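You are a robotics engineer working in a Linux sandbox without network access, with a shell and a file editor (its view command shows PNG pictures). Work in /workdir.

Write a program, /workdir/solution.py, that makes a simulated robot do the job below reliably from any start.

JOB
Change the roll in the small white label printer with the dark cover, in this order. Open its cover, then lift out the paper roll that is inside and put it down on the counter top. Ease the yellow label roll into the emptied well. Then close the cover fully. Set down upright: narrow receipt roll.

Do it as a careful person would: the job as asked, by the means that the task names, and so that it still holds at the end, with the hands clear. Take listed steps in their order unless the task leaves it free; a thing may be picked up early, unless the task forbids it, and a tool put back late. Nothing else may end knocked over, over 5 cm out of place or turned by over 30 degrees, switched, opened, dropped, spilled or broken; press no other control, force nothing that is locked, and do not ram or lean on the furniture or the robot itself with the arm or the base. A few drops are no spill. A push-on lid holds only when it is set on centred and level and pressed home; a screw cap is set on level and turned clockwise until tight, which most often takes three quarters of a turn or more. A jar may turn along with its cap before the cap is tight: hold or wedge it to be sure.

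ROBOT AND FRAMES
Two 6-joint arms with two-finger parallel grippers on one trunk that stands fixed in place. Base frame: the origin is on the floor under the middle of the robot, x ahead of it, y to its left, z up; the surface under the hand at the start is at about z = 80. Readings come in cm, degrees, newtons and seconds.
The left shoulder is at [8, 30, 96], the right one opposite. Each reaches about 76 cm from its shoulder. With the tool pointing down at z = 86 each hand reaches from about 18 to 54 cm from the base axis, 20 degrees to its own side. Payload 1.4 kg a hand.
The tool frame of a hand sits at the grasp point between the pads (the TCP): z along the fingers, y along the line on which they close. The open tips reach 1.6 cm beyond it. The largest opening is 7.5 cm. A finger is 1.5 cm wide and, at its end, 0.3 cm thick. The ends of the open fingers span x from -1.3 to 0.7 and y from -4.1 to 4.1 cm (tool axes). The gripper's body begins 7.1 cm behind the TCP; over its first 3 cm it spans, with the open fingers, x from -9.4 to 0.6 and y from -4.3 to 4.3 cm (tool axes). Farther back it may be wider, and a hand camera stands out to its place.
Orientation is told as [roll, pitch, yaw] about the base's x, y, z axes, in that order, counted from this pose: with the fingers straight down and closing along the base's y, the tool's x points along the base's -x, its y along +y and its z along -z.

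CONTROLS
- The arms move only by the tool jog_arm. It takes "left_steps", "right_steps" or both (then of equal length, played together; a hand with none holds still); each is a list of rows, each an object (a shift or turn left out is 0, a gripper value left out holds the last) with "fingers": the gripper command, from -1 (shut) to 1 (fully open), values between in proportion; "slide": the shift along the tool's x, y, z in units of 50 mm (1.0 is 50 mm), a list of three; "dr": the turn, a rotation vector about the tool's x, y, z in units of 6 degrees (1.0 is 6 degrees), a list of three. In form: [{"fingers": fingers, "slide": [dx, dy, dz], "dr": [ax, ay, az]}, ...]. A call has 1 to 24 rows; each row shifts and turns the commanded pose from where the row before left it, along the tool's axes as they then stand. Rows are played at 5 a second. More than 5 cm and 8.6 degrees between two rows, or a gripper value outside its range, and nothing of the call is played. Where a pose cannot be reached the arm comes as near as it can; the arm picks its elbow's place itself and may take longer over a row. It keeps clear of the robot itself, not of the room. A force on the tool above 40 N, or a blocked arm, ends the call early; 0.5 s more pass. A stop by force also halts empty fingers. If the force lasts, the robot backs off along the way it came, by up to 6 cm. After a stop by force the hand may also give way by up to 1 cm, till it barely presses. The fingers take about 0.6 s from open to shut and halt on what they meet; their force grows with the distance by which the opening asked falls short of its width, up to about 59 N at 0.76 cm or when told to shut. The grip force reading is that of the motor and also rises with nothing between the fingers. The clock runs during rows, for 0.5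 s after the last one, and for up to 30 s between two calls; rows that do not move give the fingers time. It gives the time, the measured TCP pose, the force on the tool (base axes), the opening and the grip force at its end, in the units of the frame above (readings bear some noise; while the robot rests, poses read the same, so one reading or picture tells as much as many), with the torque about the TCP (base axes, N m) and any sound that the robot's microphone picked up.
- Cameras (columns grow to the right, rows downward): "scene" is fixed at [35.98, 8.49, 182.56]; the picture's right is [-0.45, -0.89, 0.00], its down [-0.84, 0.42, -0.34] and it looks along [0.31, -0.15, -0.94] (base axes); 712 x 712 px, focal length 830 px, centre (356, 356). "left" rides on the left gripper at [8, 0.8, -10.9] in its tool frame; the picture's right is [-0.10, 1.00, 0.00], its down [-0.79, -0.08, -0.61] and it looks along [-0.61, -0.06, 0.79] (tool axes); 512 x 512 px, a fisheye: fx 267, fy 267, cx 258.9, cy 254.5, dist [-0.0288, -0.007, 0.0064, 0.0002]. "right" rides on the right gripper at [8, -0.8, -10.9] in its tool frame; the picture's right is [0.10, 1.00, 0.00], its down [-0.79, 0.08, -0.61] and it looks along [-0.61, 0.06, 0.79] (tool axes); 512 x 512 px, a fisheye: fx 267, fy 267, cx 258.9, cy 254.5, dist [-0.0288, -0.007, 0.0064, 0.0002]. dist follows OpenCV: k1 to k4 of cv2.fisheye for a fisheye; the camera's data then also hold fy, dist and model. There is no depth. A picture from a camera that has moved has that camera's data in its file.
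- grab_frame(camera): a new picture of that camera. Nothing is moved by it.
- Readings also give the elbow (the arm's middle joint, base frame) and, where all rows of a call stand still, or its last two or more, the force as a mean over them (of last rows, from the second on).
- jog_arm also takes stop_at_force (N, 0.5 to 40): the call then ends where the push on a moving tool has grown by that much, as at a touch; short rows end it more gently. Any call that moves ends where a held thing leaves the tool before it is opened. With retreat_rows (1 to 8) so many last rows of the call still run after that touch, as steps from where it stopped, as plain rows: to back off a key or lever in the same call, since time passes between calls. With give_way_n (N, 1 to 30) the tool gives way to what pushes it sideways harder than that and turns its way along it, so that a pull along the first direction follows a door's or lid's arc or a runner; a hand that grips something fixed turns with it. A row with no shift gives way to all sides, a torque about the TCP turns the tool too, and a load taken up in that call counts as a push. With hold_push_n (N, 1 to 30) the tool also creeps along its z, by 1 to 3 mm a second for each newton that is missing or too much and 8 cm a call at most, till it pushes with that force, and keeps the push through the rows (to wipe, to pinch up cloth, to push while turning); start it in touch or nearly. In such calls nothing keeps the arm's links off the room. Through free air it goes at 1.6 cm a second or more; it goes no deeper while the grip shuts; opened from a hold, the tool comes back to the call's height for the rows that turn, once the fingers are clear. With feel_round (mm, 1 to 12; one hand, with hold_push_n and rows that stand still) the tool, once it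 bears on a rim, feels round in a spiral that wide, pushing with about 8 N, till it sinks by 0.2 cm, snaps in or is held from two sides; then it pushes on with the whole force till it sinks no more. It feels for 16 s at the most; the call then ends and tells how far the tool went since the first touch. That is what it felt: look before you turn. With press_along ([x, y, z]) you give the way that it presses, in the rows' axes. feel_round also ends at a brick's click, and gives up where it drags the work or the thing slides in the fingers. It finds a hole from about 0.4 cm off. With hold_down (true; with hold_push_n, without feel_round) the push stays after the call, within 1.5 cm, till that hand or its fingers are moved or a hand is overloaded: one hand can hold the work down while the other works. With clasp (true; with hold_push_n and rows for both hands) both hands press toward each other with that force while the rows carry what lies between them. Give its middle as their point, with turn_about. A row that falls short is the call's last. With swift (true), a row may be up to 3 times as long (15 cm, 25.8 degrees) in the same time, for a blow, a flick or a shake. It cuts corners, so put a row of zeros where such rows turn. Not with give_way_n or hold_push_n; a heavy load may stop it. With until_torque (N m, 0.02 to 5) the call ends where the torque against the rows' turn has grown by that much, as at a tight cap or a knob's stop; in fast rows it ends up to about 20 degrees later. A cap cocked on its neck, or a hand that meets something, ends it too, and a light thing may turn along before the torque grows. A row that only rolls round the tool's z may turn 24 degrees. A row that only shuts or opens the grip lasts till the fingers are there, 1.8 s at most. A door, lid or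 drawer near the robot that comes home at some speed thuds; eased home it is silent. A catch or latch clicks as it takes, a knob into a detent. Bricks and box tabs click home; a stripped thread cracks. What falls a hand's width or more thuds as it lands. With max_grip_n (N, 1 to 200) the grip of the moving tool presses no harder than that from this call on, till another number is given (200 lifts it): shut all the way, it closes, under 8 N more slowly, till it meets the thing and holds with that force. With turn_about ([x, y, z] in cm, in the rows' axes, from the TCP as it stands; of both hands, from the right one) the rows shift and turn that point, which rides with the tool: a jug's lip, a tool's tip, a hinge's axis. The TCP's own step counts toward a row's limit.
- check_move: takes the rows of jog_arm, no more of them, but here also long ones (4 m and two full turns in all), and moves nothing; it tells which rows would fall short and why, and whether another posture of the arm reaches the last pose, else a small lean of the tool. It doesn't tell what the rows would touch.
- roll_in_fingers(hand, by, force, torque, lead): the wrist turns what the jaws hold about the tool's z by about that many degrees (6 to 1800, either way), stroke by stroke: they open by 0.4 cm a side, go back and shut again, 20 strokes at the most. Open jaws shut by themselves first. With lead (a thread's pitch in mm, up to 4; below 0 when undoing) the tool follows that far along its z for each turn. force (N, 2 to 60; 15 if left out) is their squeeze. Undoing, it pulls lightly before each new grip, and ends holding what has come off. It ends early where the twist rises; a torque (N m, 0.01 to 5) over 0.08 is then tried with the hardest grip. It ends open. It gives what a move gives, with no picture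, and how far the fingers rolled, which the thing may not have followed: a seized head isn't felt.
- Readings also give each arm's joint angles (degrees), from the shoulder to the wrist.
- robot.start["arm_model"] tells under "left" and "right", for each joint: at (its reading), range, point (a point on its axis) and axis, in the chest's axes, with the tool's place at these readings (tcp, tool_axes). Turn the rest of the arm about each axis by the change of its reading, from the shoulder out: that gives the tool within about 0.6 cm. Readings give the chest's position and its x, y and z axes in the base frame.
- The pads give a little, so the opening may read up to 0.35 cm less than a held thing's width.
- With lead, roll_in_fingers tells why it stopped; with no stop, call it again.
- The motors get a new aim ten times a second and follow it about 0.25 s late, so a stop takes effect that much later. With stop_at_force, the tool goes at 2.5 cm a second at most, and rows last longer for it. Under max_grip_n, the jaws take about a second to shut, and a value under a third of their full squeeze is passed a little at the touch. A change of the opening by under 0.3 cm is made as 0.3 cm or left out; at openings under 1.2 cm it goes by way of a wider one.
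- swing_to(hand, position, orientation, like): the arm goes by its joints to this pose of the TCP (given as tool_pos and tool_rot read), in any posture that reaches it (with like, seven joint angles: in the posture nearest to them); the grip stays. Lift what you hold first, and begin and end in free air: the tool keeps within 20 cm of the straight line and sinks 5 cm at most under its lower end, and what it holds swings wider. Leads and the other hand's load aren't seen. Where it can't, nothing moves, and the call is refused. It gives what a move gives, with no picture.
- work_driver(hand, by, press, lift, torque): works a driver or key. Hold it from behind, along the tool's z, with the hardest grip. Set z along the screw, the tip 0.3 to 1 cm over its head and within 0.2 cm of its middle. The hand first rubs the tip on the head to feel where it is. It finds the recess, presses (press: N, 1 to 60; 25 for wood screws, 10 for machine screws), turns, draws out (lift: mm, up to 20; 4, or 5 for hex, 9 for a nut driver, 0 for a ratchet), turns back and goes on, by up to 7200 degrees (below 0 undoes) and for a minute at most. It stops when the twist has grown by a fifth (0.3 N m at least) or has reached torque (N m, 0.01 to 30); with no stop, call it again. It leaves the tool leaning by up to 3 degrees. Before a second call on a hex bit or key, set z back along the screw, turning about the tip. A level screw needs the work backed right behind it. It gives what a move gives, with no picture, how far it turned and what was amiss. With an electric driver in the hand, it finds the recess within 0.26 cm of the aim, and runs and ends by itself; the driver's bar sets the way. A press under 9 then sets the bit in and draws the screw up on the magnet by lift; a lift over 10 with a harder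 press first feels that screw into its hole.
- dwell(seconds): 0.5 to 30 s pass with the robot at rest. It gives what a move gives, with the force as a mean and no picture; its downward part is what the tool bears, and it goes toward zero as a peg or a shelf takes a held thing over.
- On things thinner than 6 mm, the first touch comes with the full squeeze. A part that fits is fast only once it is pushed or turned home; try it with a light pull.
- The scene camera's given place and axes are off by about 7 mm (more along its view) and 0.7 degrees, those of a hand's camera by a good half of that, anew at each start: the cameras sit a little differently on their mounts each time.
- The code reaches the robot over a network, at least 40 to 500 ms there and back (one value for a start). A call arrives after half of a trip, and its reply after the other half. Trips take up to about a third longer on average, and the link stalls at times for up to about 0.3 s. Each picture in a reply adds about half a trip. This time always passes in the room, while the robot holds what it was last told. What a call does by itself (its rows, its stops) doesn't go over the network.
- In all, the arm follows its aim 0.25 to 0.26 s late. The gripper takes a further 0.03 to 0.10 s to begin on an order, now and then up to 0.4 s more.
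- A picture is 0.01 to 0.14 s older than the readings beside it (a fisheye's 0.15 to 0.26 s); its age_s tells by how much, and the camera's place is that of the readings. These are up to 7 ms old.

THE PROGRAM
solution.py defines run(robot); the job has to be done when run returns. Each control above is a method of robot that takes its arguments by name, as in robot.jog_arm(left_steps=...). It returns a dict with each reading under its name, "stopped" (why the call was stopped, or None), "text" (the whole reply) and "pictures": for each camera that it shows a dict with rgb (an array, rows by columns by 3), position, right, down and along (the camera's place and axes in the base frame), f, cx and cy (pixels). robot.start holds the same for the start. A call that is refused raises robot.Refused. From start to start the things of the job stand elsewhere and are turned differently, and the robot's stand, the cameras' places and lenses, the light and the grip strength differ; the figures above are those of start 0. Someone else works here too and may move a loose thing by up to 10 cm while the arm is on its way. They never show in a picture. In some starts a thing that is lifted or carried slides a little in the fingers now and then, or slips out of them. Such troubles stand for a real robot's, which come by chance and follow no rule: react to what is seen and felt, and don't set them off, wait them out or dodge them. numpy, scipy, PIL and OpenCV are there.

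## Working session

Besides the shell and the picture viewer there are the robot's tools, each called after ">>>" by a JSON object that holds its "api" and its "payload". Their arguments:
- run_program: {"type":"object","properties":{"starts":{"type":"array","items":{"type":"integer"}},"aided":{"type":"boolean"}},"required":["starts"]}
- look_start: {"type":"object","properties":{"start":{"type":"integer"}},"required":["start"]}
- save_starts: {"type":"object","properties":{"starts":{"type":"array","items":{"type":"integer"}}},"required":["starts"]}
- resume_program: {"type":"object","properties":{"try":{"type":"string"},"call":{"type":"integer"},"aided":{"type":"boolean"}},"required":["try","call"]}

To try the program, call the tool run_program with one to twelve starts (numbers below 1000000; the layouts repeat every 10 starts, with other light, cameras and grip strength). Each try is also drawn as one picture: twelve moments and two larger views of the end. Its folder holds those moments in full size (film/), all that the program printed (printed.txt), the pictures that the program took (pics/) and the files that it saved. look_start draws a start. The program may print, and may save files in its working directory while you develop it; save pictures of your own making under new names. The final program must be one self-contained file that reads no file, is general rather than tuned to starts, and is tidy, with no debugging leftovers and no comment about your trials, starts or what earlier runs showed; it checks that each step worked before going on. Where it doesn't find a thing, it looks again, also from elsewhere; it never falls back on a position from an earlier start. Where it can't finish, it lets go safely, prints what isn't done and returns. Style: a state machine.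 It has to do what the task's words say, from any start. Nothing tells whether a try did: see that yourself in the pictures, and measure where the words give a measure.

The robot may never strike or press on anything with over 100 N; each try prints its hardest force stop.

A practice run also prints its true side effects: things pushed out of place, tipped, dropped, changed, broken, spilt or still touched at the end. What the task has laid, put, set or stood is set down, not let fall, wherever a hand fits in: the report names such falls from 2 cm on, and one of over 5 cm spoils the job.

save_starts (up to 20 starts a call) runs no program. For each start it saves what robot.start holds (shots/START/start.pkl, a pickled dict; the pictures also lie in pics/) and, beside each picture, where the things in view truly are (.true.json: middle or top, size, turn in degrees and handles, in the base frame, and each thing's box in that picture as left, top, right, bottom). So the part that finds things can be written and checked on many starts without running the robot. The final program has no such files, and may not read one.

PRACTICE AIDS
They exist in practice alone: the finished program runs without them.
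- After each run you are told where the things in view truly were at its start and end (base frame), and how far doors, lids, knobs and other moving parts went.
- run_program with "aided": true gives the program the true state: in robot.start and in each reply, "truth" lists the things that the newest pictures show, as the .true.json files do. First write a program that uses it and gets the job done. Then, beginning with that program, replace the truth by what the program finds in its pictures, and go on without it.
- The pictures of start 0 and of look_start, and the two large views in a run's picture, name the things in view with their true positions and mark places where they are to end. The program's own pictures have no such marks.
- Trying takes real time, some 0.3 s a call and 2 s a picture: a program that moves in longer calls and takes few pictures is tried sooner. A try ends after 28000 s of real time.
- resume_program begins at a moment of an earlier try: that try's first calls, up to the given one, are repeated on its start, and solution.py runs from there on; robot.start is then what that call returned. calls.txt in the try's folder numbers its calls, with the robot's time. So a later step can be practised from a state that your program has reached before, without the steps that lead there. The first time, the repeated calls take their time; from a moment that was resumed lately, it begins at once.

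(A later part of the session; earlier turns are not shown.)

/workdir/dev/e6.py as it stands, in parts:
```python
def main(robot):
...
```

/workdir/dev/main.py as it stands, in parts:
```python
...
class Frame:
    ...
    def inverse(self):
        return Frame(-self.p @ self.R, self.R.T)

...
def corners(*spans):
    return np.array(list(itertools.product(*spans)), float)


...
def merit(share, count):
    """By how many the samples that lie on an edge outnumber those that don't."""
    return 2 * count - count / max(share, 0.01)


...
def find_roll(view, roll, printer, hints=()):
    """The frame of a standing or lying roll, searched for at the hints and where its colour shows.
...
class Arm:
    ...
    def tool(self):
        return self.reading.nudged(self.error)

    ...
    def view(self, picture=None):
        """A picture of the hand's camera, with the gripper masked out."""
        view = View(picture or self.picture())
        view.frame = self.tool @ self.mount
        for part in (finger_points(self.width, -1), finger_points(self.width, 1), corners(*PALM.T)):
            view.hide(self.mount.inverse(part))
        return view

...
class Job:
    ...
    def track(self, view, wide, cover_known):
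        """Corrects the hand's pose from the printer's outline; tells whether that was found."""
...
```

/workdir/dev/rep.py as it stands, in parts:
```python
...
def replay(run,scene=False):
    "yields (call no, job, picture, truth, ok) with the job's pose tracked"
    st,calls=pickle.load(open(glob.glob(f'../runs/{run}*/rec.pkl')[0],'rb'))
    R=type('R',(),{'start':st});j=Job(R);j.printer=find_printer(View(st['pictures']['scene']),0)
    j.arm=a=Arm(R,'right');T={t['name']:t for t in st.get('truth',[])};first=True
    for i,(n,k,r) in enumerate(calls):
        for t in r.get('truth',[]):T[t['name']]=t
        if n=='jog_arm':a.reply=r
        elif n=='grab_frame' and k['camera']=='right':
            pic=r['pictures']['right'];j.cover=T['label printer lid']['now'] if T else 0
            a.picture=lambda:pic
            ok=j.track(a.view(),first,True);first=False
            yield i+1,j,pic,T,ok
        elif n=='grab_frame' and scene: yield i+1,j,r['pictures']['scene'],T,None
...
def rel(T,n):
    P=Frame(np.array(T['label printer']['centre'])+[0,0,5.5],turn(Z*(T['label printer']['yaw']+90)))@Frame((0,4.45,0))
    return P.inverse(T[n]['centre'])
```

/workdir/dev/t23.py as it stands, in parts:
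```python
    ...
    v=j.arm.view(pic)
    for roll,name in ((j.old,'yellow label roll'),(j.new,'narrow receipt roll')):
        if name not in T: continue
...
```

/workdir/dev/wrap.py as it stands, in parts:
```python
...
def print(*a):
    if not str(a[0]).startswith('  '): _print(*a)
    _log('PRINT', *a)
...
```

View /tmp/a.png

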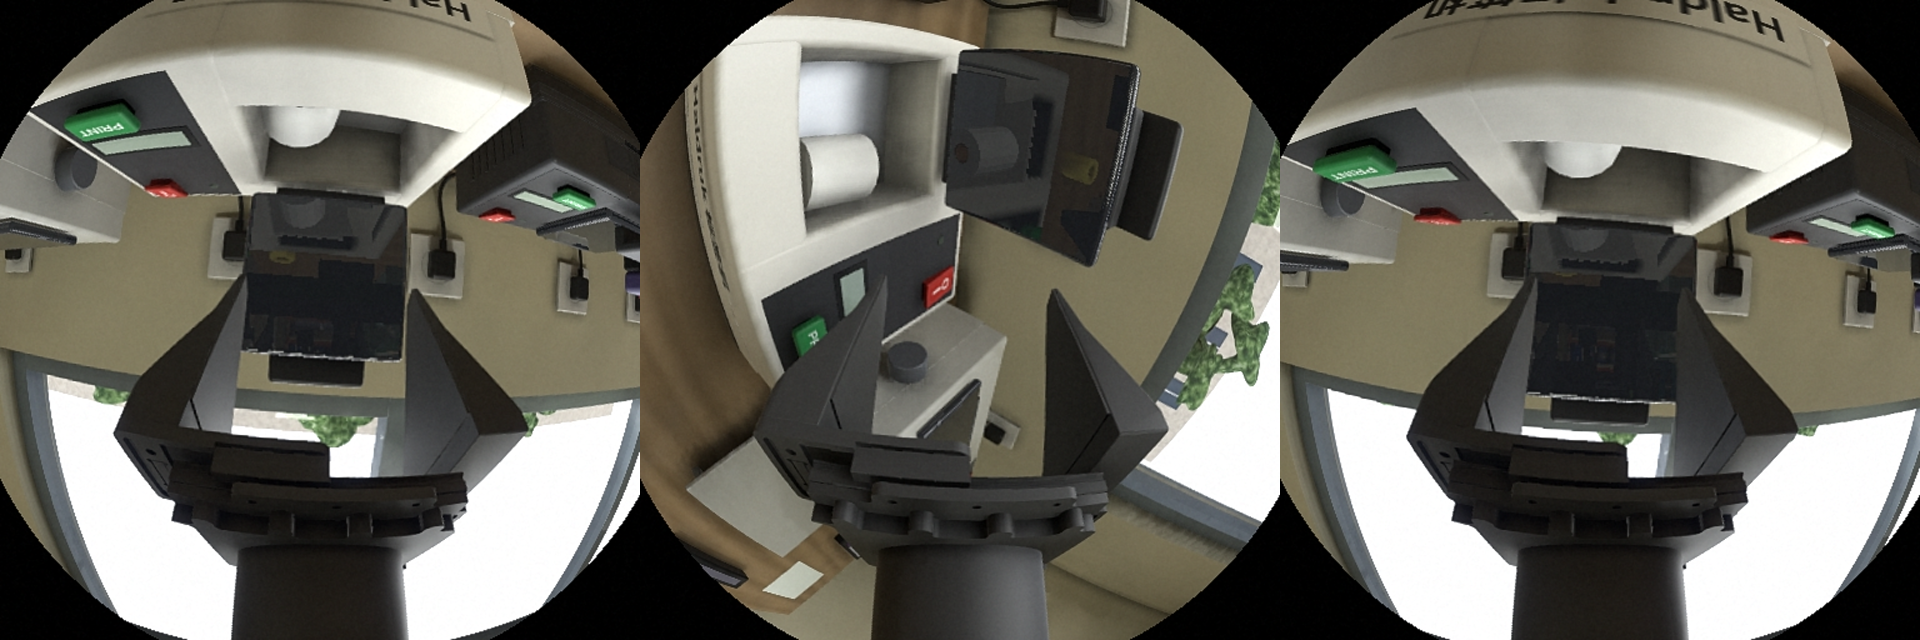

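```bash
cd /workdir/dev; cat > t25.py <<'EOF'
from rep import *
_f=main.fit_outline;L=[]
def f(*a,**k):
    r=_f(*a,**k);L.append(r);return r
main.fit_outline=f
for run in sys.argv[1:]:
  for i,j,pic,T,ok in replay(run):
    if 'narrow receipt roll' not in T or T['label printer lid']['now']<70: continue
    loc=rel(T,'narrow receipt roll')
    if abs(loc[2]+2.9)>.3 or j.printer.inverse(j.arm.tool.p)[0]<-7 : continue
    v=j.arm.view(pic);j.track(v,False,True)
    out=[]
    for mix in ((-.6,0,1),(-.3,0,.7),(.1,.1,.2)):
        j.old.mix=mix
        for hints in ([j.printer(-3*Z)],j.printer(corners((-1.3,1.3),(-1.3,1.3),(-3,)))):
            L.clear();fr=find_roll(v,j.old,j.printer,hints);b=max(L,key=lambda r:merit(*r[1:]))
            out.append('%.2f/%d '%b[1:]+('-' if fr is None else 'e%.1f%s'%(np.linalg.norm((j.printer.inverse(fr.p)-loc)[:2]),'U' if abs(fr.R[2,2])>.9 else 'L')))
    print(run,i,loc,T['narrow receipt roll']['tilt'],' | '.join(out))
EOF
sed -i 's/^    R=type(.R.,(),{.start.:st});j=Job(R);j.printer/    R=type("R",(),{"start":st});j=Job(R);j.printer/' rep.py; (python3 t25.py 032_start49 032_start62 030_start31 > /tmp/a.txt 2>&1 &) ; python3 t25.py 034_start82 033_start82 | cut -c1-200; sleep 15; cat /tmp/a.txt
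```

```text
034_start82 7 [-1.6 -2.3 -3. ] 90 0.80/12 - | 0.80/12 - | 0.80/12 - | 0.80/12 - | 0.80/12 - | 0.80/12 -
034_start82 10 [-1.6 -2.3 -3. ] 90 0.65/15 - | 0.68/21 e4.5L | 0.65/15 - | 0.61/19 - | 0.65/15 - | 0.65/15 -
034_start82 27 [-1.6 -2.3 -3. ] 90 0.87/13 e0.1L | 0.89/17 e0.1L | 0.87/13 e0.1L | 0.90/18 e0.1L | 0.81/13 - | 0.85/17 e0.1L
034_start82 30 [-1.6 -2.3 -3. ] 90 0.76/13 - | 0.81/13 - | 0.76/13 - | 0.81/13 - | 0.76/13 - | 0.81/13 -
034_start82 38 [-1.8 -0.8 -3. ] 90 0.71/12 - | 0.83/10 - | 0.71/12 - | 0.83/10 - | 0.71/12 - | 0.83/10 -
033_start82 34 [ 0.  -0.  -2.8] 0 0.97/37 e0.1U | 1.00/34 e0.2U | 0.97/37 e0.2U | 1.00/34 e0.2U | 1.00/37 e0.2U | 0.93/39 e0.2U
033_start82 37 [ 0.  -0.  -2.8] 0 1.00/34 e0.1U | 0.95/36 e0.1U | 1.00/34 e0.2U | 0.95/36 e0.1U | 1.00/34 e0.2U | 0.95/36 e0.2U
033_start82 54 [-1.6 -1.6 -3. ] 90 1.00/17 e0.1L | 1.00/20 e0.1L | 1.00/17 e0.1L | 1.00/20 e0.1L | 1.00/17 e0.1L | 1.00/20 e0.1L
033_start82 57 [-1.6 -1.6 -3. ] 90 1.00/15 e0.1L | 1.00/18 e0.1L | 1.00/15 e0.1L | 1.00/18 e0.1L | 1.00/15 e0.1L | 1.00/18 e0.1L
033_start82 66 [-1.6 -1.6 -3. ] 90 0.73/19 e0.1L | 1.00/18 e0.1L | 0.73/19 e0.1L | 1.00/18 e0.1L | 0.73/19 e0.1L | 1.00/18 e0.1L
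033_start82 74 [-1.6 -1.8 -3. ] 90 0.71/15 - | 1.00/15 e0.2L | 0.71/15 - | 1.00/15 e0.2L | 0.70/16 - | 1.00/15 e0.2L
033_start82 82 [-1.6 -1.8 -3. ] 90 1.00/18 e0.2L | 0.95/19 e0.1L | 1.00/18 e0.2L | 0.95/19 e0.1L | 1.00/18 e0.1L | 1.00/18 e0.1L
033_start82 85 [-1.6 -1.8 -3. ] 90 1.00/13 e0.2L | 0.88/15 e0.2L | 1.00/13 e0.2L | 0.88/15 e0.1L | 1.00/12 e0.1L | 0.88/15 e0.1L
033_start82 94 [-1.6 -2.3 -3. ] 90 0.70/14 - | 0.71/15 - | 0.70/14 - | 0.71/15 - | 0.70/14 - | 0.71/15 -
033_start82 102 [-1.6 -2.3 -3. ] 90 0.78/14 - | 0.78/14 - | 0.78/14 - | 0.78/14 - | 0.78/14 - | 0.78/14 -
033_start82 123 [-1.6 -2.3 -3. ] 90 0.72/13 - | 0.70/14 - | 0.72/13 - | 0.70/14 - | 0.72/13 - | 0.70/14 -
033_start82 144 [-1.6 -2.3 -3. ] 90 0.83/15 e0.1L | 0.83/15 e0.1L | 0.78/14 - | 0.75/15 - | 0.78/14 - | 0.78/14 -
033_start82 165 [-1.6 -2.3 -3. ] 90 0.83/15 e0.1L | 0.83/15 e0.1L | 0.78/14 - | 0.78/14 - | 0.78/14 - | 0.78/14 -
033_start82 168 [-1.6 -2.3 -3. ] 90 0.83/10 - | 0.82/14 e0.1L | 0.83/10 - | 0.83/10 - | 0.83/10 - | 0.83/10 -
033_start82 176 [-1.6 -2.3 -3. ] 90 0.75/12 - | 0.75/12 - | 0.75/12 - | 0.75/12 - | 0.80/12 - | 0.80/12 -
033_start82 184 [-1.6 -2.3 -3. ] 90 0.78/14 - | 0.78/14 - | 0.78/14 - | 0.78/14 - | 0.78/14 - | 0.78/14 -
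032_start49 33 [-2.1 -2.2 -2.8] 0 0.97/32 e0.2U | 0.97/32 e0.2U | 0.97/32 e0.2U | 0.97/32 e0.2U | 0.97/32 e0.2U | 0.97/32 e0.2U
032_start49 36 [-2.1 -2.2 -2.8] 0 1.00/32 e0.1U | 1.00/32 e0.1U | 1.00/32 e0.2U | 0.97/34 e0.1U | 1.00/32 e0.2U | 0.97/34 e0.2U
032_start49 43 [ 0.  -0.3 -2.8] 0 0.97/37 e0.0U | 1.00/34 e0.0U | 0.97/37 e0.0U | 1.00/34 e0.0U | 0.97/37 e0.0U | 1.00/34 e0.1U
032_start49 58 [-1.8  0.1 -3. ] 90 1.00/17 e0.2L | 1.00/17 e0.2L | 1.00/17 e0.2L | 1.00/17 e0.2L | 1.00/17 e0.1L | 0.87/20 e0.2L
032_start49 61 [-1.8  0.1 -3. ] 90 1.00/16 e0.1L | 0.95/19 e0.1L | 1.00/16 e0.1L | 0.95/19 e0.1L | 1.00/15 e0.0L | 0.95/19 e0.1L
032_start49 70 [-2.1  0.1 -3. ] 90 1.00/17 e0.1L | 1.00/17 e0.1L | 1.00/17 e0.1L | 1.00/17 e0.1L | 1.00/17 e0.1L | 1.00/17 e0.1L
032_start49 77 [-2.4  0.1 -3. ] 90 1.00/16 e0.0L | 1.00/16 e0.0L | 1.00/16 e0.0L | 1.00/16 e0.0L | 1.00/16 e0.1L | 1.00/16 e0.1L
032_start62 34 [ 0.   0.1 -2.8] 0 1.00/32 e0.1U | 0.97/34 e0.1U | 0.92/36 e0.1U | 0.97/34 e0.1U | 0.92/36 e0.1U | 0.97/33 e0.1U
032_start62 37 [ 0.   0.1 -2.8] 0 1.00/36 e0.1U | 0.93/37 e0.1U | 1.00/36 e0.1U | 0.93/37 e0.1U | 1.00/36 e0.2U | 0.95/38 e0.1U
032_start62 54 [-1.6  0.1 -3. ] 90 1.00/17 e0.1L | 0.95/20 e0.2L | 1.00/17 e0.1L | 0.95/20 e0.2L | 1.00/18 e0.2L | 1.00/21 e0.2L
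032_start62 57 [-1.6  0.1 -3. ] 90 1.00/12 e0.4L | 1.00/16 e0.0L | 1.00/12 e0.4L | 1.00/16 e0.0L | 1.00/12 e0.4L | 1.00/16 e0.0L
032_start62 66 [-1.6  0.1 -3. ] 90 1.00/15 e0.1L | 1.00/17 e0.1L | 1.00/15 e0.1L | 1.00/17 e0.1L | 1.00/15 e0.1L | 1.00/17 e0.1L
032_start62 75 [-1.6  0.1 -3. ] 90 1.00/17 e0.0L | 1.00/19 e0.0L | 1.00/17 e0.0L | 1.00/19 e0.0L | 1.00/17 e0.0L | 1.00/19 e0.0L
030_start31 33 [ 0.  -0.1 -2.8] 0 0.93/37 e0.1U | 1.00/35 e0.1U | 0.93/37 e0.1U | 1.00/35 e0.2U | 0.93/37 e0.2U | 1.00/35 e0.2U
030_start31 36 [ 0.  -0.1 -2.8] 0 0.92/36 e0.1U | 1.00/34 e0.1U | 0.92/36 e0.1U | 1.00/34 e0.1U | 0.92/36 e0.1U | 1.00/34 e0.1U
```

```bash
cd /workdir; wc -l dev/main.py; sed -n 1,480p dev/main.py
```

```text
1351 dev/main.py
"""Changes the roll in the small white label printer with the dark cover.

One hand pries the cover open, stands the old roll on the counter, eases the yellow roll into the well,
draws the cover down and presses it home. Things are found by fitting their outlines to the pictures.
The printer also serves as the landmark that tells where the hand truly is.

Lengths are in cm, angles in degrees, forces in N.
"""
import collections
import itertools

import cv2
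import numpy as np
from scipy.spatial.transform import Rotation

X, Y, Z = np.eye(3)
COUNTER_Z = 80.0

# The printer's shape. Origin: the middle of the well, level with the top; x to the back, y to the left.
HEIGHT, WELL_DEPTH, WELL_HALF, FRONT_RIM = 11.0, 5.0, 4.4, -7.0
BODY = np.array([(-9.0, -15.42, -HEIGHT), (9.0, 6.58, 0.0)])
PANEL = np.array([(-8.16, -14.6, 0.05), (8.03, -6.95, 0.05)])
DISPLAY = np.array([(-3.24, -13.75, 0.18), (-1.5, -7.92, 0.18)])
SLOT = np.array([(-9.0, -4.44, -7.61), (-9.0, 4.57, -7.1)])
BAND = np.array([(-9.0, -14.8, -9.95), (-9.0, 5.9, -8.5)])
KEY = np.array([(-7.25, -12.55, 0.0), (-5.15, -9.15, 1.0)])
SWITCH = np.array([(3.7, -13.45, 0.0), (7.3, -11.25, 0.9)])
PLATE = np.array([(-5.46, -5.44, 0.29), (5.56, 5.44, 1.19)])
RISER = np.array([(-5.5, -3.47, 1.2), (-4.3, 3.47, 2.7)])
TAB = np.array([(-7.68, -3.47, 2.7), (-4.3, 3.47, 3.49)])
HINGE = np.array([5.6, 0.0, 0.7])
WALLS = [np.array([(-9.0, BODY[0, 1], -HEIGHT), (-4.8, BODY[1, 1], 0.0)]),
         np.array([BODY[0], (9.0, -4.7, 0.0)]), np.array([(-9.0, 4.7, -HEIGHT), BODY[1]]),
         np.array([(4.7, BODY[0, 1], -HEIGHT), BODY[1]])]
COVER_AJAR, COVER_OPEN, COVER_STOP = 1.5, 83.0, 88.0

ROLL_RADIUS, ROLL_LENGTH = 2.2, 4.5
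CORE_PLAY = 0.8  # how far the fingertips travel in a core before the roll follows

# In the printer's frame: where a roll may be, and the row that the printer shares with other appliances.
SEARCH_AREA = np.array([(-45.0, -45.0, -HEIGHT), (8.0, 45.0, 5.0)])
APPLIANCES = np.array([(-9.0, -60.0, -HEIGHT), (9.0, 60.0, -0.7)])

# The gripper, in the tool's axes. A rib is a finger's (far edge in x, thickness in y) at a given z.
TOOL_DOWN = np.diag([-1.0, 1.0, -1.0])
FULL_OPENING, FINGER_EDGE = 7.5, 0.7
FINGER_RIBS = ((-1.4, 0.3, 1.65), (-2.9, 0.8, -1.0), (-5.3, 2.3, -4.8), (-6.0, 2.6, -7.0))
PALM = np.array([(-9.5, -5.2, -12.0), (0.9, 5.2, -7.0)])
CARRIAGE = np.array([(-9.5, -4.3, -7.0), (-6.0, 4.3, -4.8)])
TCP = np.zeros(3)
TIP = np.array([0.0, 0.0, 1.55])
TIP_CORNER = np.array([FINGER_EDGE, 0.0, 1.55])
JOINT_STIFFNESS = np.array([80.0, 80.0, 80.0, 10.0, 10.0, 10.0])  # N m per radian
JOINT_SLACK = np.array([0.15, 0.55, 0.35, 0.65, 0.25, 0.2])  # by how much friction makes each joint trail
ROLL_GRIP = 20.0
ROOM = 0.9  # to be left round the hand
YAWS = np.array([0, 15, -15, 30, -30, 45, -45, 65, -65, 90, -90])  # of the hand against the arm, the handiest first

GREY = (0.3, 0.4, 0.3)


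class Setback(Exception):
    """A step did not work out."""


# ---------------------------------------------------------------- geometry

def unit(v):
    return v / (np.linalg.norm(v, axis=-1, keepdims=True) + 1e-12)


def turn(vector):
    """Rotation matrix of a rotation vector."""
    return cv2.Rodrigues(np.radians(np.asarray(vector, float)))[0]


def turn_of(matrix):
    """Rotation vector of a rotation matrix."""
    return np.degrees(Rotation.from_matrix(matrix).as_rotvec())


def turn_onto(axis):
    """A rotation matrix that takes Z to axis."""
    return turn(unit(np.cross(Z, axis) + 1e-9 * Y) * np.degrees(np.arccos(np.clip(axis[2], -1, 1))))


def aim(tilt, yaw=0.0, spin=0.0):
    """Tool axes: tilt 0 points down and 90 ahead; spin rolls about the fingers."""
    return turn(Z * yaw) @ turn(-Y * tilt) @ TOOL_DOWN @ turn(Z * spin)


def tilt_of(frame):
    return np.degrees(np.arccos(-frame.R[2, 2]))


def heading(vector):
    return np.degrees(np.arctan2(vector[1], vector[0]))


class Frame:
    """A rigid placement with origin p and axes R. Calling it carries points out of it."""

    def __init__(self, p=(0, 0, 0), R=np.eye(3)):
        self.p, self.R = np.array(p, float), R

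    def __call__(self, points):
        return np.asarray(points, float) @ self.R.T + self.p

    def __matmul__(self, other):
        return Frame(self(other.p), self.R @ other.R)

    def __add__(self, shift):
        return Frame(self.p + shift, self.R)

    @property
    def inverse(self):
        return Frame(-self.p @ self.R, self.R.T)

    def nudged(self, x):
        """Shifted by x[:3] and turned about its origin by x[3:], both in the outer axes."""
        return Frame(self.p + x[:3], turn(x[3:]) @ self.R)

    def nudge_to(self, other):
        return np.r_[other.p - self.p, turn_of(other.R @ self.R.T)]

    def edges(self, edges):
        """Carries edge samples (point, tangent, way to the brighter side) out of this frame."""
        out = edges @ self.R.T
        out[:, 0] += self.p
        return out


def behind(box, eye, points, margin=0.0):
    """Which points a box, grown by margin, hides from eye."""
    way = points - eye + 1e-9
    a, b = (box[0] - margin - eye) / way, (box[1] + margin - eye) / way
    enter, leave = np.minimum(a, b).max(1), np.maximum(a, b).min(1)
    return (enter < leave) & (leave > 0) & (enter < 1)


def box_distance(box, points):
    """Distance of points from a box, negative inside it."""
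    beyond = np.maximum(box[0] - points, points - box[1])
    return np.linalg.norm(np.maximum(beyond, 0), axis=-1) + np.minimum(beyond.max(-1), 0)


def roll_distance(frame, points):
    """Distance of points from a roll that stands or lies at frame."""
    x, y, z = frame.inverse(points).T
    return np.hypot(np.maximum(np.hypot(x, y) - ROLL_RADIUS, 0), np.maximum(np.abs(z) - ROLL_LENGTH / 2, 0))


def corners(*spans):
    return np.array(list(itertools.product(*spans)), float)


def finger_points(width, side):
    return np.array([(x, side * (width / 2 + y), z)
                     for far, thickness, z in FINGER_RIBS for x in (far, FINGER_EDGE) for y in (0, thickness)])


def cover_frame(angle):
    return Frame(HINGE, turn(Y * angle)) @ Frame(-HINGE)


# ---------------------------------------------------------------- outlines
# An outline is an array of edge samples: a point, the tangent there and the way to the brighter side.

def line(a, b, brighter, count):
    a, b = np.array(a, float), np.array(b, float)
    share = (np.arange(count)[:, None] + 0.5) / count
    return np.stack(np.broadcast_arrays(a + share * (b - a), unit(b - a), np.array(brighter, float)), 1)


def arc(radius, z, start, end, outward, upward, count):
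    angles = start + (np.arange(count) + 0.5) / count * (end - start)
    radial = np.c_[np.cos(angles), np.sin(angles), np.zeros(count)]
    return np.stack([radius * radial + z * Z, np.cross(Z, radial), outward * radial + upward * Z], 1)


def rectangle(box, outward, counts):
    """Outline of a flat box; outward is 1 where its surroundings are brighter, else -1."""
    low, high = box
    i, j = np.flatnonzero(high != low)
    out = []
    for along, across, count in ((i, j, counts[0]), (j, i, counts[1])):
        step, side = np.eye(3)[along] * (high - low), outward * np.eye(3)[across]
        if count:
            out += [line(low, low + step, -side, count), line(high - step, high, side, count)]
    return np.concatenate(out)


def silhouette(box, radius, eye, outward, spacing=1.0):
    """Outline of a box with rounded edges, as seen from eye."""
    inner = box + [[radius], [-radius]]
    facing = np.array([eye < box[0], eye > box[1]])
    out = [np.zeros((0, 3, 3))]
    for along, a, b in itertools.product(range(3), (0, 1), (0, 1)):
        i, j = (along + 1) % 3, (along + 2) % 3
        if facing[a, i] != facing[b, j]:
            ends = inner.copy()
            ends[:, i], ends[:, j] = inner[a, i], inner[b, j]
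            normal = unit(np.cross(np.eye(3)[along], ends[0] - eye))
            normal *= np.sign(normal[i] * (a - 0.5) + normal[j] * (b - 0.5))
            count = int(np.ceil((box[1, along] - box[0, along]) / spacing))
            out.append(line(*(ends + radius * normal), outward * normal, count))
    return np.concatenate(out)


def unhidden(edges, eye, boxes, frame=Frame(), margin=0.15):
    """The edge samples that none of the boxes hides; frame leads into the boxes' axes."""
    hidden = [behind(box, frame(eye), frame(edges[:, 0]), margin) for box in boxes]
    return edges[~np.any(hidden, axis=0)]


def body_outline(eye, cover):
    upper = silhouette(BODY + [(0.14, 0.14, 0), (-0.14, -0.14, 0)], 0.17, eye, -1)
    lower = silhouette(BODY, 0.17, eye, -1)
    out = [upper[(upper[:, 0, 2] > -4.8) & (upper[:, 0, 0] < 8)],
           lower[(np.abs(lower[:, 0, 2] + 6.8) < 1.6) & (lower[:, 0, 0] < 8)]]
    if eye[2] > 1:
        out += [rectangle(PANEL, 1, (16, 10)), rectangle(DISPLAY, -1, (3, 8))]
    if eye[0] < -10:
        out += [rectangle(BAND, 1, (18, 0)), rectangle(SLOT, 1, (10, 1))]
        if eye[2] > 1 and cover > 20:
            out.append(line((-5.04, -4, 0), (-5.04, 4, 0), -X, 9))
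    edges = unhidden(np.concatenate(out), eye, (KEY, SWITCH))
    return unhidden(edges, eye, (PLATE, RISER, TAB), cover_frame(cover).inverse)


def cover_outline(eye, cover):
    """In the cover's own axes. The tab is darker than the room but lighter than the plate.

    The plate's lower front edge is left out, as the rim of the well looks the same when the cover is ajar."""
    plate = unhidden(silhouette(PLATE, 0.15, eye, 1, 0.9), eye, (RISER, TAB))
    if cover < 20:
        plate = plate[plate[:, 0, 0] > PLATE[0, 0] + 0.2]
    tab = unhidden(silhouette(TAB, 0.15, eye, 1, 0.5), eye, (RISER, PLATE))
    beyond = eye + 3 * (tab[:, 0] - eye)
    before_plate = behind(PLATE, eye, beyond, 0.15) | behind(RISER, eye, beyond, 0.15)
    tab[before_plate, 2] *= -1
    tab = tab[~before_plate | (tab[:, 0, 2] > TAB[1, 2] - 0.3)]
    return unhidden(np.concatenate([plate, tab]), eye, (BODY,), cover_frame(cover), -0.05)


def printer_outline(eye, cover):
    frame = cover_frame(cover)
    return np.concatenate([body_outline(eye, cover), frame.edges(cover_outline(frame.inverse(eye), cover))])


def roll_outline(eye, core):
    """About the roll's middle, with z along its core."""
    facing = np.arctan2(eye[1], eye[0])
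    half = np.arccos(min(1.0, ROLL_RADIUS / max(np.hypot(eye[0], eye[1]), 1e-6)))
    out = []
    for side in (-1, 1):
        z = side * ROLL_LENGTH / 2
        if side * eye[2] > ROLL_LENGTH / 2:
            out.append(arc(ROLL_RADIUS, z, facing + half, facing + 2 * np.pi - half, -1, 0, 16))
            if side * (eye[2] - z) > 0.2 * np.linalg.norm(eye):
                out.append(arc(core, z, 0, 2 * np.pi, 1, 0, 14))
        elif half > 0.3:
            out.append(arc(ROLL_RADIUS, z, facing - half, facing + half, 0, -side, 12))
        if half > 0.3:
            radial = turn(Z * np.degrees(facing + side * half)) @ X
            out.append(line(ROLL_RADIUS * radial - z * Z, ROLL_RADIUS * radial + z * Z, -radial, 9))
    return np.concatenate(out)


def finger_outline(width):
    out = []
    for side in (-1, 1):
        def at(x, y, z):
            return np.array([x, side * (width / 2 + y), z])
        out += [line(at(0.7, 0.325, 1.3), at(0.7, 0.73, -1.0), side * Y, 10),
                line(at(0.7, 1.03, -1.8), at(0.79, 2.18, -4.8), side * Y, 14),
                line(at(-1.26, 0.09, 1.2), at(-2.8, 0.09, -1.0), -side * Y, 8),
                line(at(-2.8, 0.09, -1.0), at(-3.91, 0.09, -2.8), -side * Y, 8),
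                line(at(0.7, 0.13, 1.55), at(0.7, 0.17, 1.55), (0.6, 0, 0.8), 3)]
    return np.concatenate(out)


# ---------------------------------------------------------------- pictures

def sample(image, pixels, method=cv2.INTER_LINEAR):
    """Values of an image at an array of pixels; zero outside it."""
    shape = pixels.shape[:-1]
    grid = pixels.reshape(-1, shape[-1], 2).astype("f4")
    return cv2.remap(image, grid, None, method).reshape(shape + image.shape[2:])


class View:
    """A picture with its lens and the place of its camera (axes: right, down, along)."""

    def __init__(self, picture):
        self.rgb = picture["rgb"].astype("f4")
        u, _, vt = np.linalg.svd(np.array([picture[k] for k in ("right", "down", "along")], float).T)
        self.frame = Frame(picture["position"], u @ vt)
        self.focal = np.array([picture["f"], picture.get("fy", picture["f"])], float)
        self.centre = np.array([picture["cx"], picture["cy"]], float)
        self.dist = picture["dist"] if picture.get("model") == "fisheye" else None
        self.free = np.pad(np.ones(np.array(self.rgb.shape[:2]) - 4, np.uint8), 2)
        if self.dist is not None:
            rows, columns = np.indices(self.free.shape)
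            self.free[np.hypot(columns - self.centre[0], rows - self.centre[1]) > 1.04 * self.focal[0]] = 0

    def _spread(self, angle):
        return 1 + sum(k * angle ** (2 * i + 2) for i, k in enumerate(self.dist))

    def project(self, points):
        """Pixels of points given in the camera's axes."""
        if self.dist is None:
            return points[..., :2] / np.maximum(points[..., 2:], 0.1) * self.focal + self.centre
        radius = np.hypot(points[..., 0], points[..., 1]) + 1e-9
        angle = np.minimum(np.arctan2(radius, points[..., 2]), 1.6)
        return points[..., :2] * (angle * self._spread(angle) / radius)[..., None] * self.focal + self.centre

    def on_level(self, pixel, z):
        """Where the ray of a pixel comes down to the height z, or None."""
        flat = (np.asarray(pixel, float) - self.centre) / self.focal
        ray = np.r_[flat, 1.0]
        if self.dist is not None:
            angle = bent = np.linalg.norm(flat)
            for _ in range(8):
                angle = bent / self._spread(angle)
            ray = np.r_[unit(flat) * np.sin(angle), np.cos(angle)]
        ray = self.frame.R @ ray
        return self.frame.p + ray * (z - self.frame.p[2]) / ray[2] if ray[2] < -0.05 else None

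    def shows(self, points):
        """Which points (camera's axes) lie in the free part of the picture."""
        return sample(self.free, self.project(points), cv2.INTER_NEAREST) > 0

    def hide(self, points):
        """Takes the hull of some points (camera's axes) out of the free part."""
        hull = cv2.convexHull(self.project(points).astype("i4"))
        cv2.fillConvexPoly(self.free, hull, 0)
        cv2.polylines(self.free, [hull], True, 0, 7)

    def slopes(self, mix, blur=1.0):
        """Gradient picture of a mix of the colour channels."""
        grey = cv2.GaussianBlur(self.rgb @ np.array(mix, "f4"), (0, 0), blur)
        return np.dstack([cv2.Sobel(grey, cv2.CV_32F, 1, 0), cv2.Sobel(grey, cv2.CV_32F, 0, 1)]) / 8

    def tints(self):
        """Pictures of log(red / green), log(blue / green) and green."""
        red, green, blue = cv2.split(cv2.GaussianBlur(self.rgb, (0, 0), 1.2) + 4)
        return np.log(red / green), np.log(blue / green), green

    def blobs(self, mask, least):
        """Middle pixels of the patches of a mask, largest first."""
        count, _, stats, middles = cv2.connectedComponentsWithStats(mask.astype(np.uint8) & self.free)
        return [middles[i] for i in sorted(range(1, count), key=lambda i: -stats[i, 4]) if stats[i, 4] >= least]

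    def visible(self, outline, frame):
        """The free part of outline(eye) for a thing that stands at frame (camera's axes)."""
        edges = outline(frame.inverse.p)
        return edges[self.shows(frame(edges[:, 0]))] if len(edges) else edges

    def edge_pixels(self, edges):
        """Pixels of edge samples and their normals toward the brighter side."""
        points = edges[:, 0]
        pixels = self.project(points)
        normals = unit(self.project(points + 0.01 * edges[:, 1]) - pixels)[:, ::-1] * [-1, 1]
        side = ((self.project(points + 0.01 * edges[:, 2]) - pixels) * normals).sum(1)
        return pixels, normals * np.sign(side)[:, None]


def seek_edges(slopes, pixels, normals, reach, least):
    """Offsets along the normals to the likeliest dark-to-bright step, and where there is one."""
    steps = np.arange(-reach - 0.5, reach + 0.51, 0.5)
    tangents = (normals[:, ::-1] * [-1, 1])[:, None]
    track = pixels[:, None] + steps[:, None] * normals[:, None]
    values = sum(sample(slopes, track + k * tangents, cv2.INTER_CUBIC) for k in (-1, 0, 1)) / 3
    rise, askew = (values * normals[:, None]).sum(-1), np.abs((values * tangents).sum(-1))
    mid = rise[:, 1:-1]
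    peak = (mid >= rise[:, :-2]) & (mid > rise[:, 2:]) & (mid > least) & (mid > 1.5 * askew[:, 1:-1])
    merit = np.where(peak, np.sqrt(np.abs(mid)) * np.exp(-0.5 * (steps[1:-1] / reach) ** 2), 0)
    rows, best = np.arange(len(pixels)), merit.argmax(1)
    before, at, after = (rise[rows, best + k] for k in range(3))
    found = merit[rows, best] > 0
    offsets = steps[best + 1] + 0.25 * (before - after) / np.minimum(before - 2 * at + after, -1e-6)
    return np.where(found, offsets, 0), found


def fit_outline(view, slopes, outline, place, sigma, reaches, x=None, least=2.0):
    """Moves a thing until its outline lies on the picture's edges.

    place(x) is its frame in the camera's axes, with x expected within sigma of zero.
    Returns x, the share of the samples that lie on an edge, and their number."""
    sigma = np.array(sigma, float)
    x = np.zeros(len(sigma)) if x is None else np.array(x, float)
    for reach in reaches:
        edges = view.visible(outline, place(x))
        if len(edges) < 8:
            return x, 0.0, 0
        pixels, normals = view.edge_pixels(place(x).edges(edges))
        offsets, found = seek_edges(slopes, pixels, normals, reach, least)
        moves = np.array([view.project(place(x + d)(edges[:, 0])) - pixels for d in np.diag(sigma / 100)])
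        jacobian = 100 * (moves * normals).sum(-1).T
        step = np.zeros(len(x))
        for scale in (1.0, 0.5, 0.3, 0.25, 0.25):
            weights = found / (1 + ((offsets - jacobian @ step) / (scale * reach)) ** 2) ** 2
            normal = jacobian.T @ (jacobian * weights[:, None]) + np.eye(len(x))
            step = np.linalg.solve(normal, jacobian.T @ (weights * offsets) - x / sigma)
        x += step * sigma
    on_edge = found & (np.abs(offsets - jacobian @ step) < 1.2)
    return x, on_edge.mean(), on_edge.sum()


def merit(share, count):
    """By how many the samples that lie on an edge outnumber those that don't."""
    return 2 * count - count / max(share, 0.01)


def best_shift(view, slopes, outline, frame, spread, full=4.0):
    """Swings a thing about the camera, by up to spread pixels, to where the edges best support it.

    Returns the support (0 to 1) and the swung frame."""
    edges = frame.edges(view.visible(outline, frame))
    if len(edges) < 12:
        return 0.0, frame
    steps = np.arange(-(spread // 3), spread // 3 + 1) * 3 / view.focal[0]
    sight = unit(edges[:, 0].mean(0))
    across = unit(np.cross(Y, sight))
    swings = Rotation.from_rotvec(corners(steps, steps) @ [across, np.cross(sight, across)]).as_matrix()
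    pixels = view.project(edges[:, 0] @ swings.transpose(0, 2, 1))
    values = sample(slopes, pixels) * sample(view.free, pixels, cv2.INTER_NEAREST)[..., None]
    rise, size = (values * view.edge_pixels(edges)[1]).sum(-1), np.linalg.norm(values, axis=-1)
    support = (np.clip(rise / full, 0, 1) * (rise / (size + 1e-6)) ** 4).mean(1)
    return support.max(), Frame(R=swings[support.argmax()]) @ frame


def find_printer(view, cover):
    """The printer's frame, searched for round every green key and red switch in view, or None."""
    red, blue, green = view.tints()
    coarse, fine = view.slopes(GREY, 2.0), view.slopes(GREY)

    def outline(eye):
        return body_outline(eye, cover)

    guesses = []
    for mask, part in (((red < -0.35) & (blue < -0.1) & (green > 50), KEY), (red > 0.6, SWITCH)):
        for pixel in view.blobs(mask, 15)[:6]:
            point = view.on_level(pixel, COUNTER_Z + HEIGHT + part[1, 2])
            if point is None or np.linalg.norm(point[:2]) > 110:
                continue
            for yaw in range(-48, 49, 6):
                guess = Frame(point, turn(Z * yaw)) @ Frame(-part.mean(0) - Z * part[1, 2] / 2)
                support, seen = best_shift(view, coarse, outline, view.frame.inverse @ guess, 6)
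                guesses.append((support, Frame((view.frame @ seen).p, guess.R)))
    best, most = None, 0.55
    for _, guess in sorted(guesses, key=lambda entry: -entry[0])[:4]:
        def place(x):
            return view.frame.inverse @ guess.nudged(x)
        slack = 0.5 if view.dist is None else 3.0
        x, share, count = fit_outline(view, fine, outline, place, (2, 2, 1, slack, slack, 5), (8, 6, 4, 3, 2, 2))
        if share > most and count > 40:
            found = guess.nudged(x)
            best, most = Frame((*found.p[:2], COUNTER_Z + HEIGHT), turn(Z * heading(found.R[:, 0]))), share
    return best


class Roll:
    """One of the two rolls: how it looks and where it was last seen."""

    def __init__(self, name, white):
        self.name, self.white = name, white
        self.core = 0.83 if white else 0.72
        self.mix = (-0.6, 0.0, 1.0) if white else (-0.45, 1.0, -0.5)  # in which it is brighter than the counter
        self.frame = None

    def patches(self, view):
        """Where a picture has the roll's colour."""
        red, blue, green = view.tints()
        hue = (red - blue < 0.27) & (green > 70) if self.white else (-blue - 2 * red > 0.3) & (green > 40)
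        return cv2.morphologyEx((hue & (red > -0.15)).astype(np.uint8), cv2.MORPH_OPEN, np.ones((5, 5)))

    def outline(self, eye):
        return roll_outline(eye, self.core)
```

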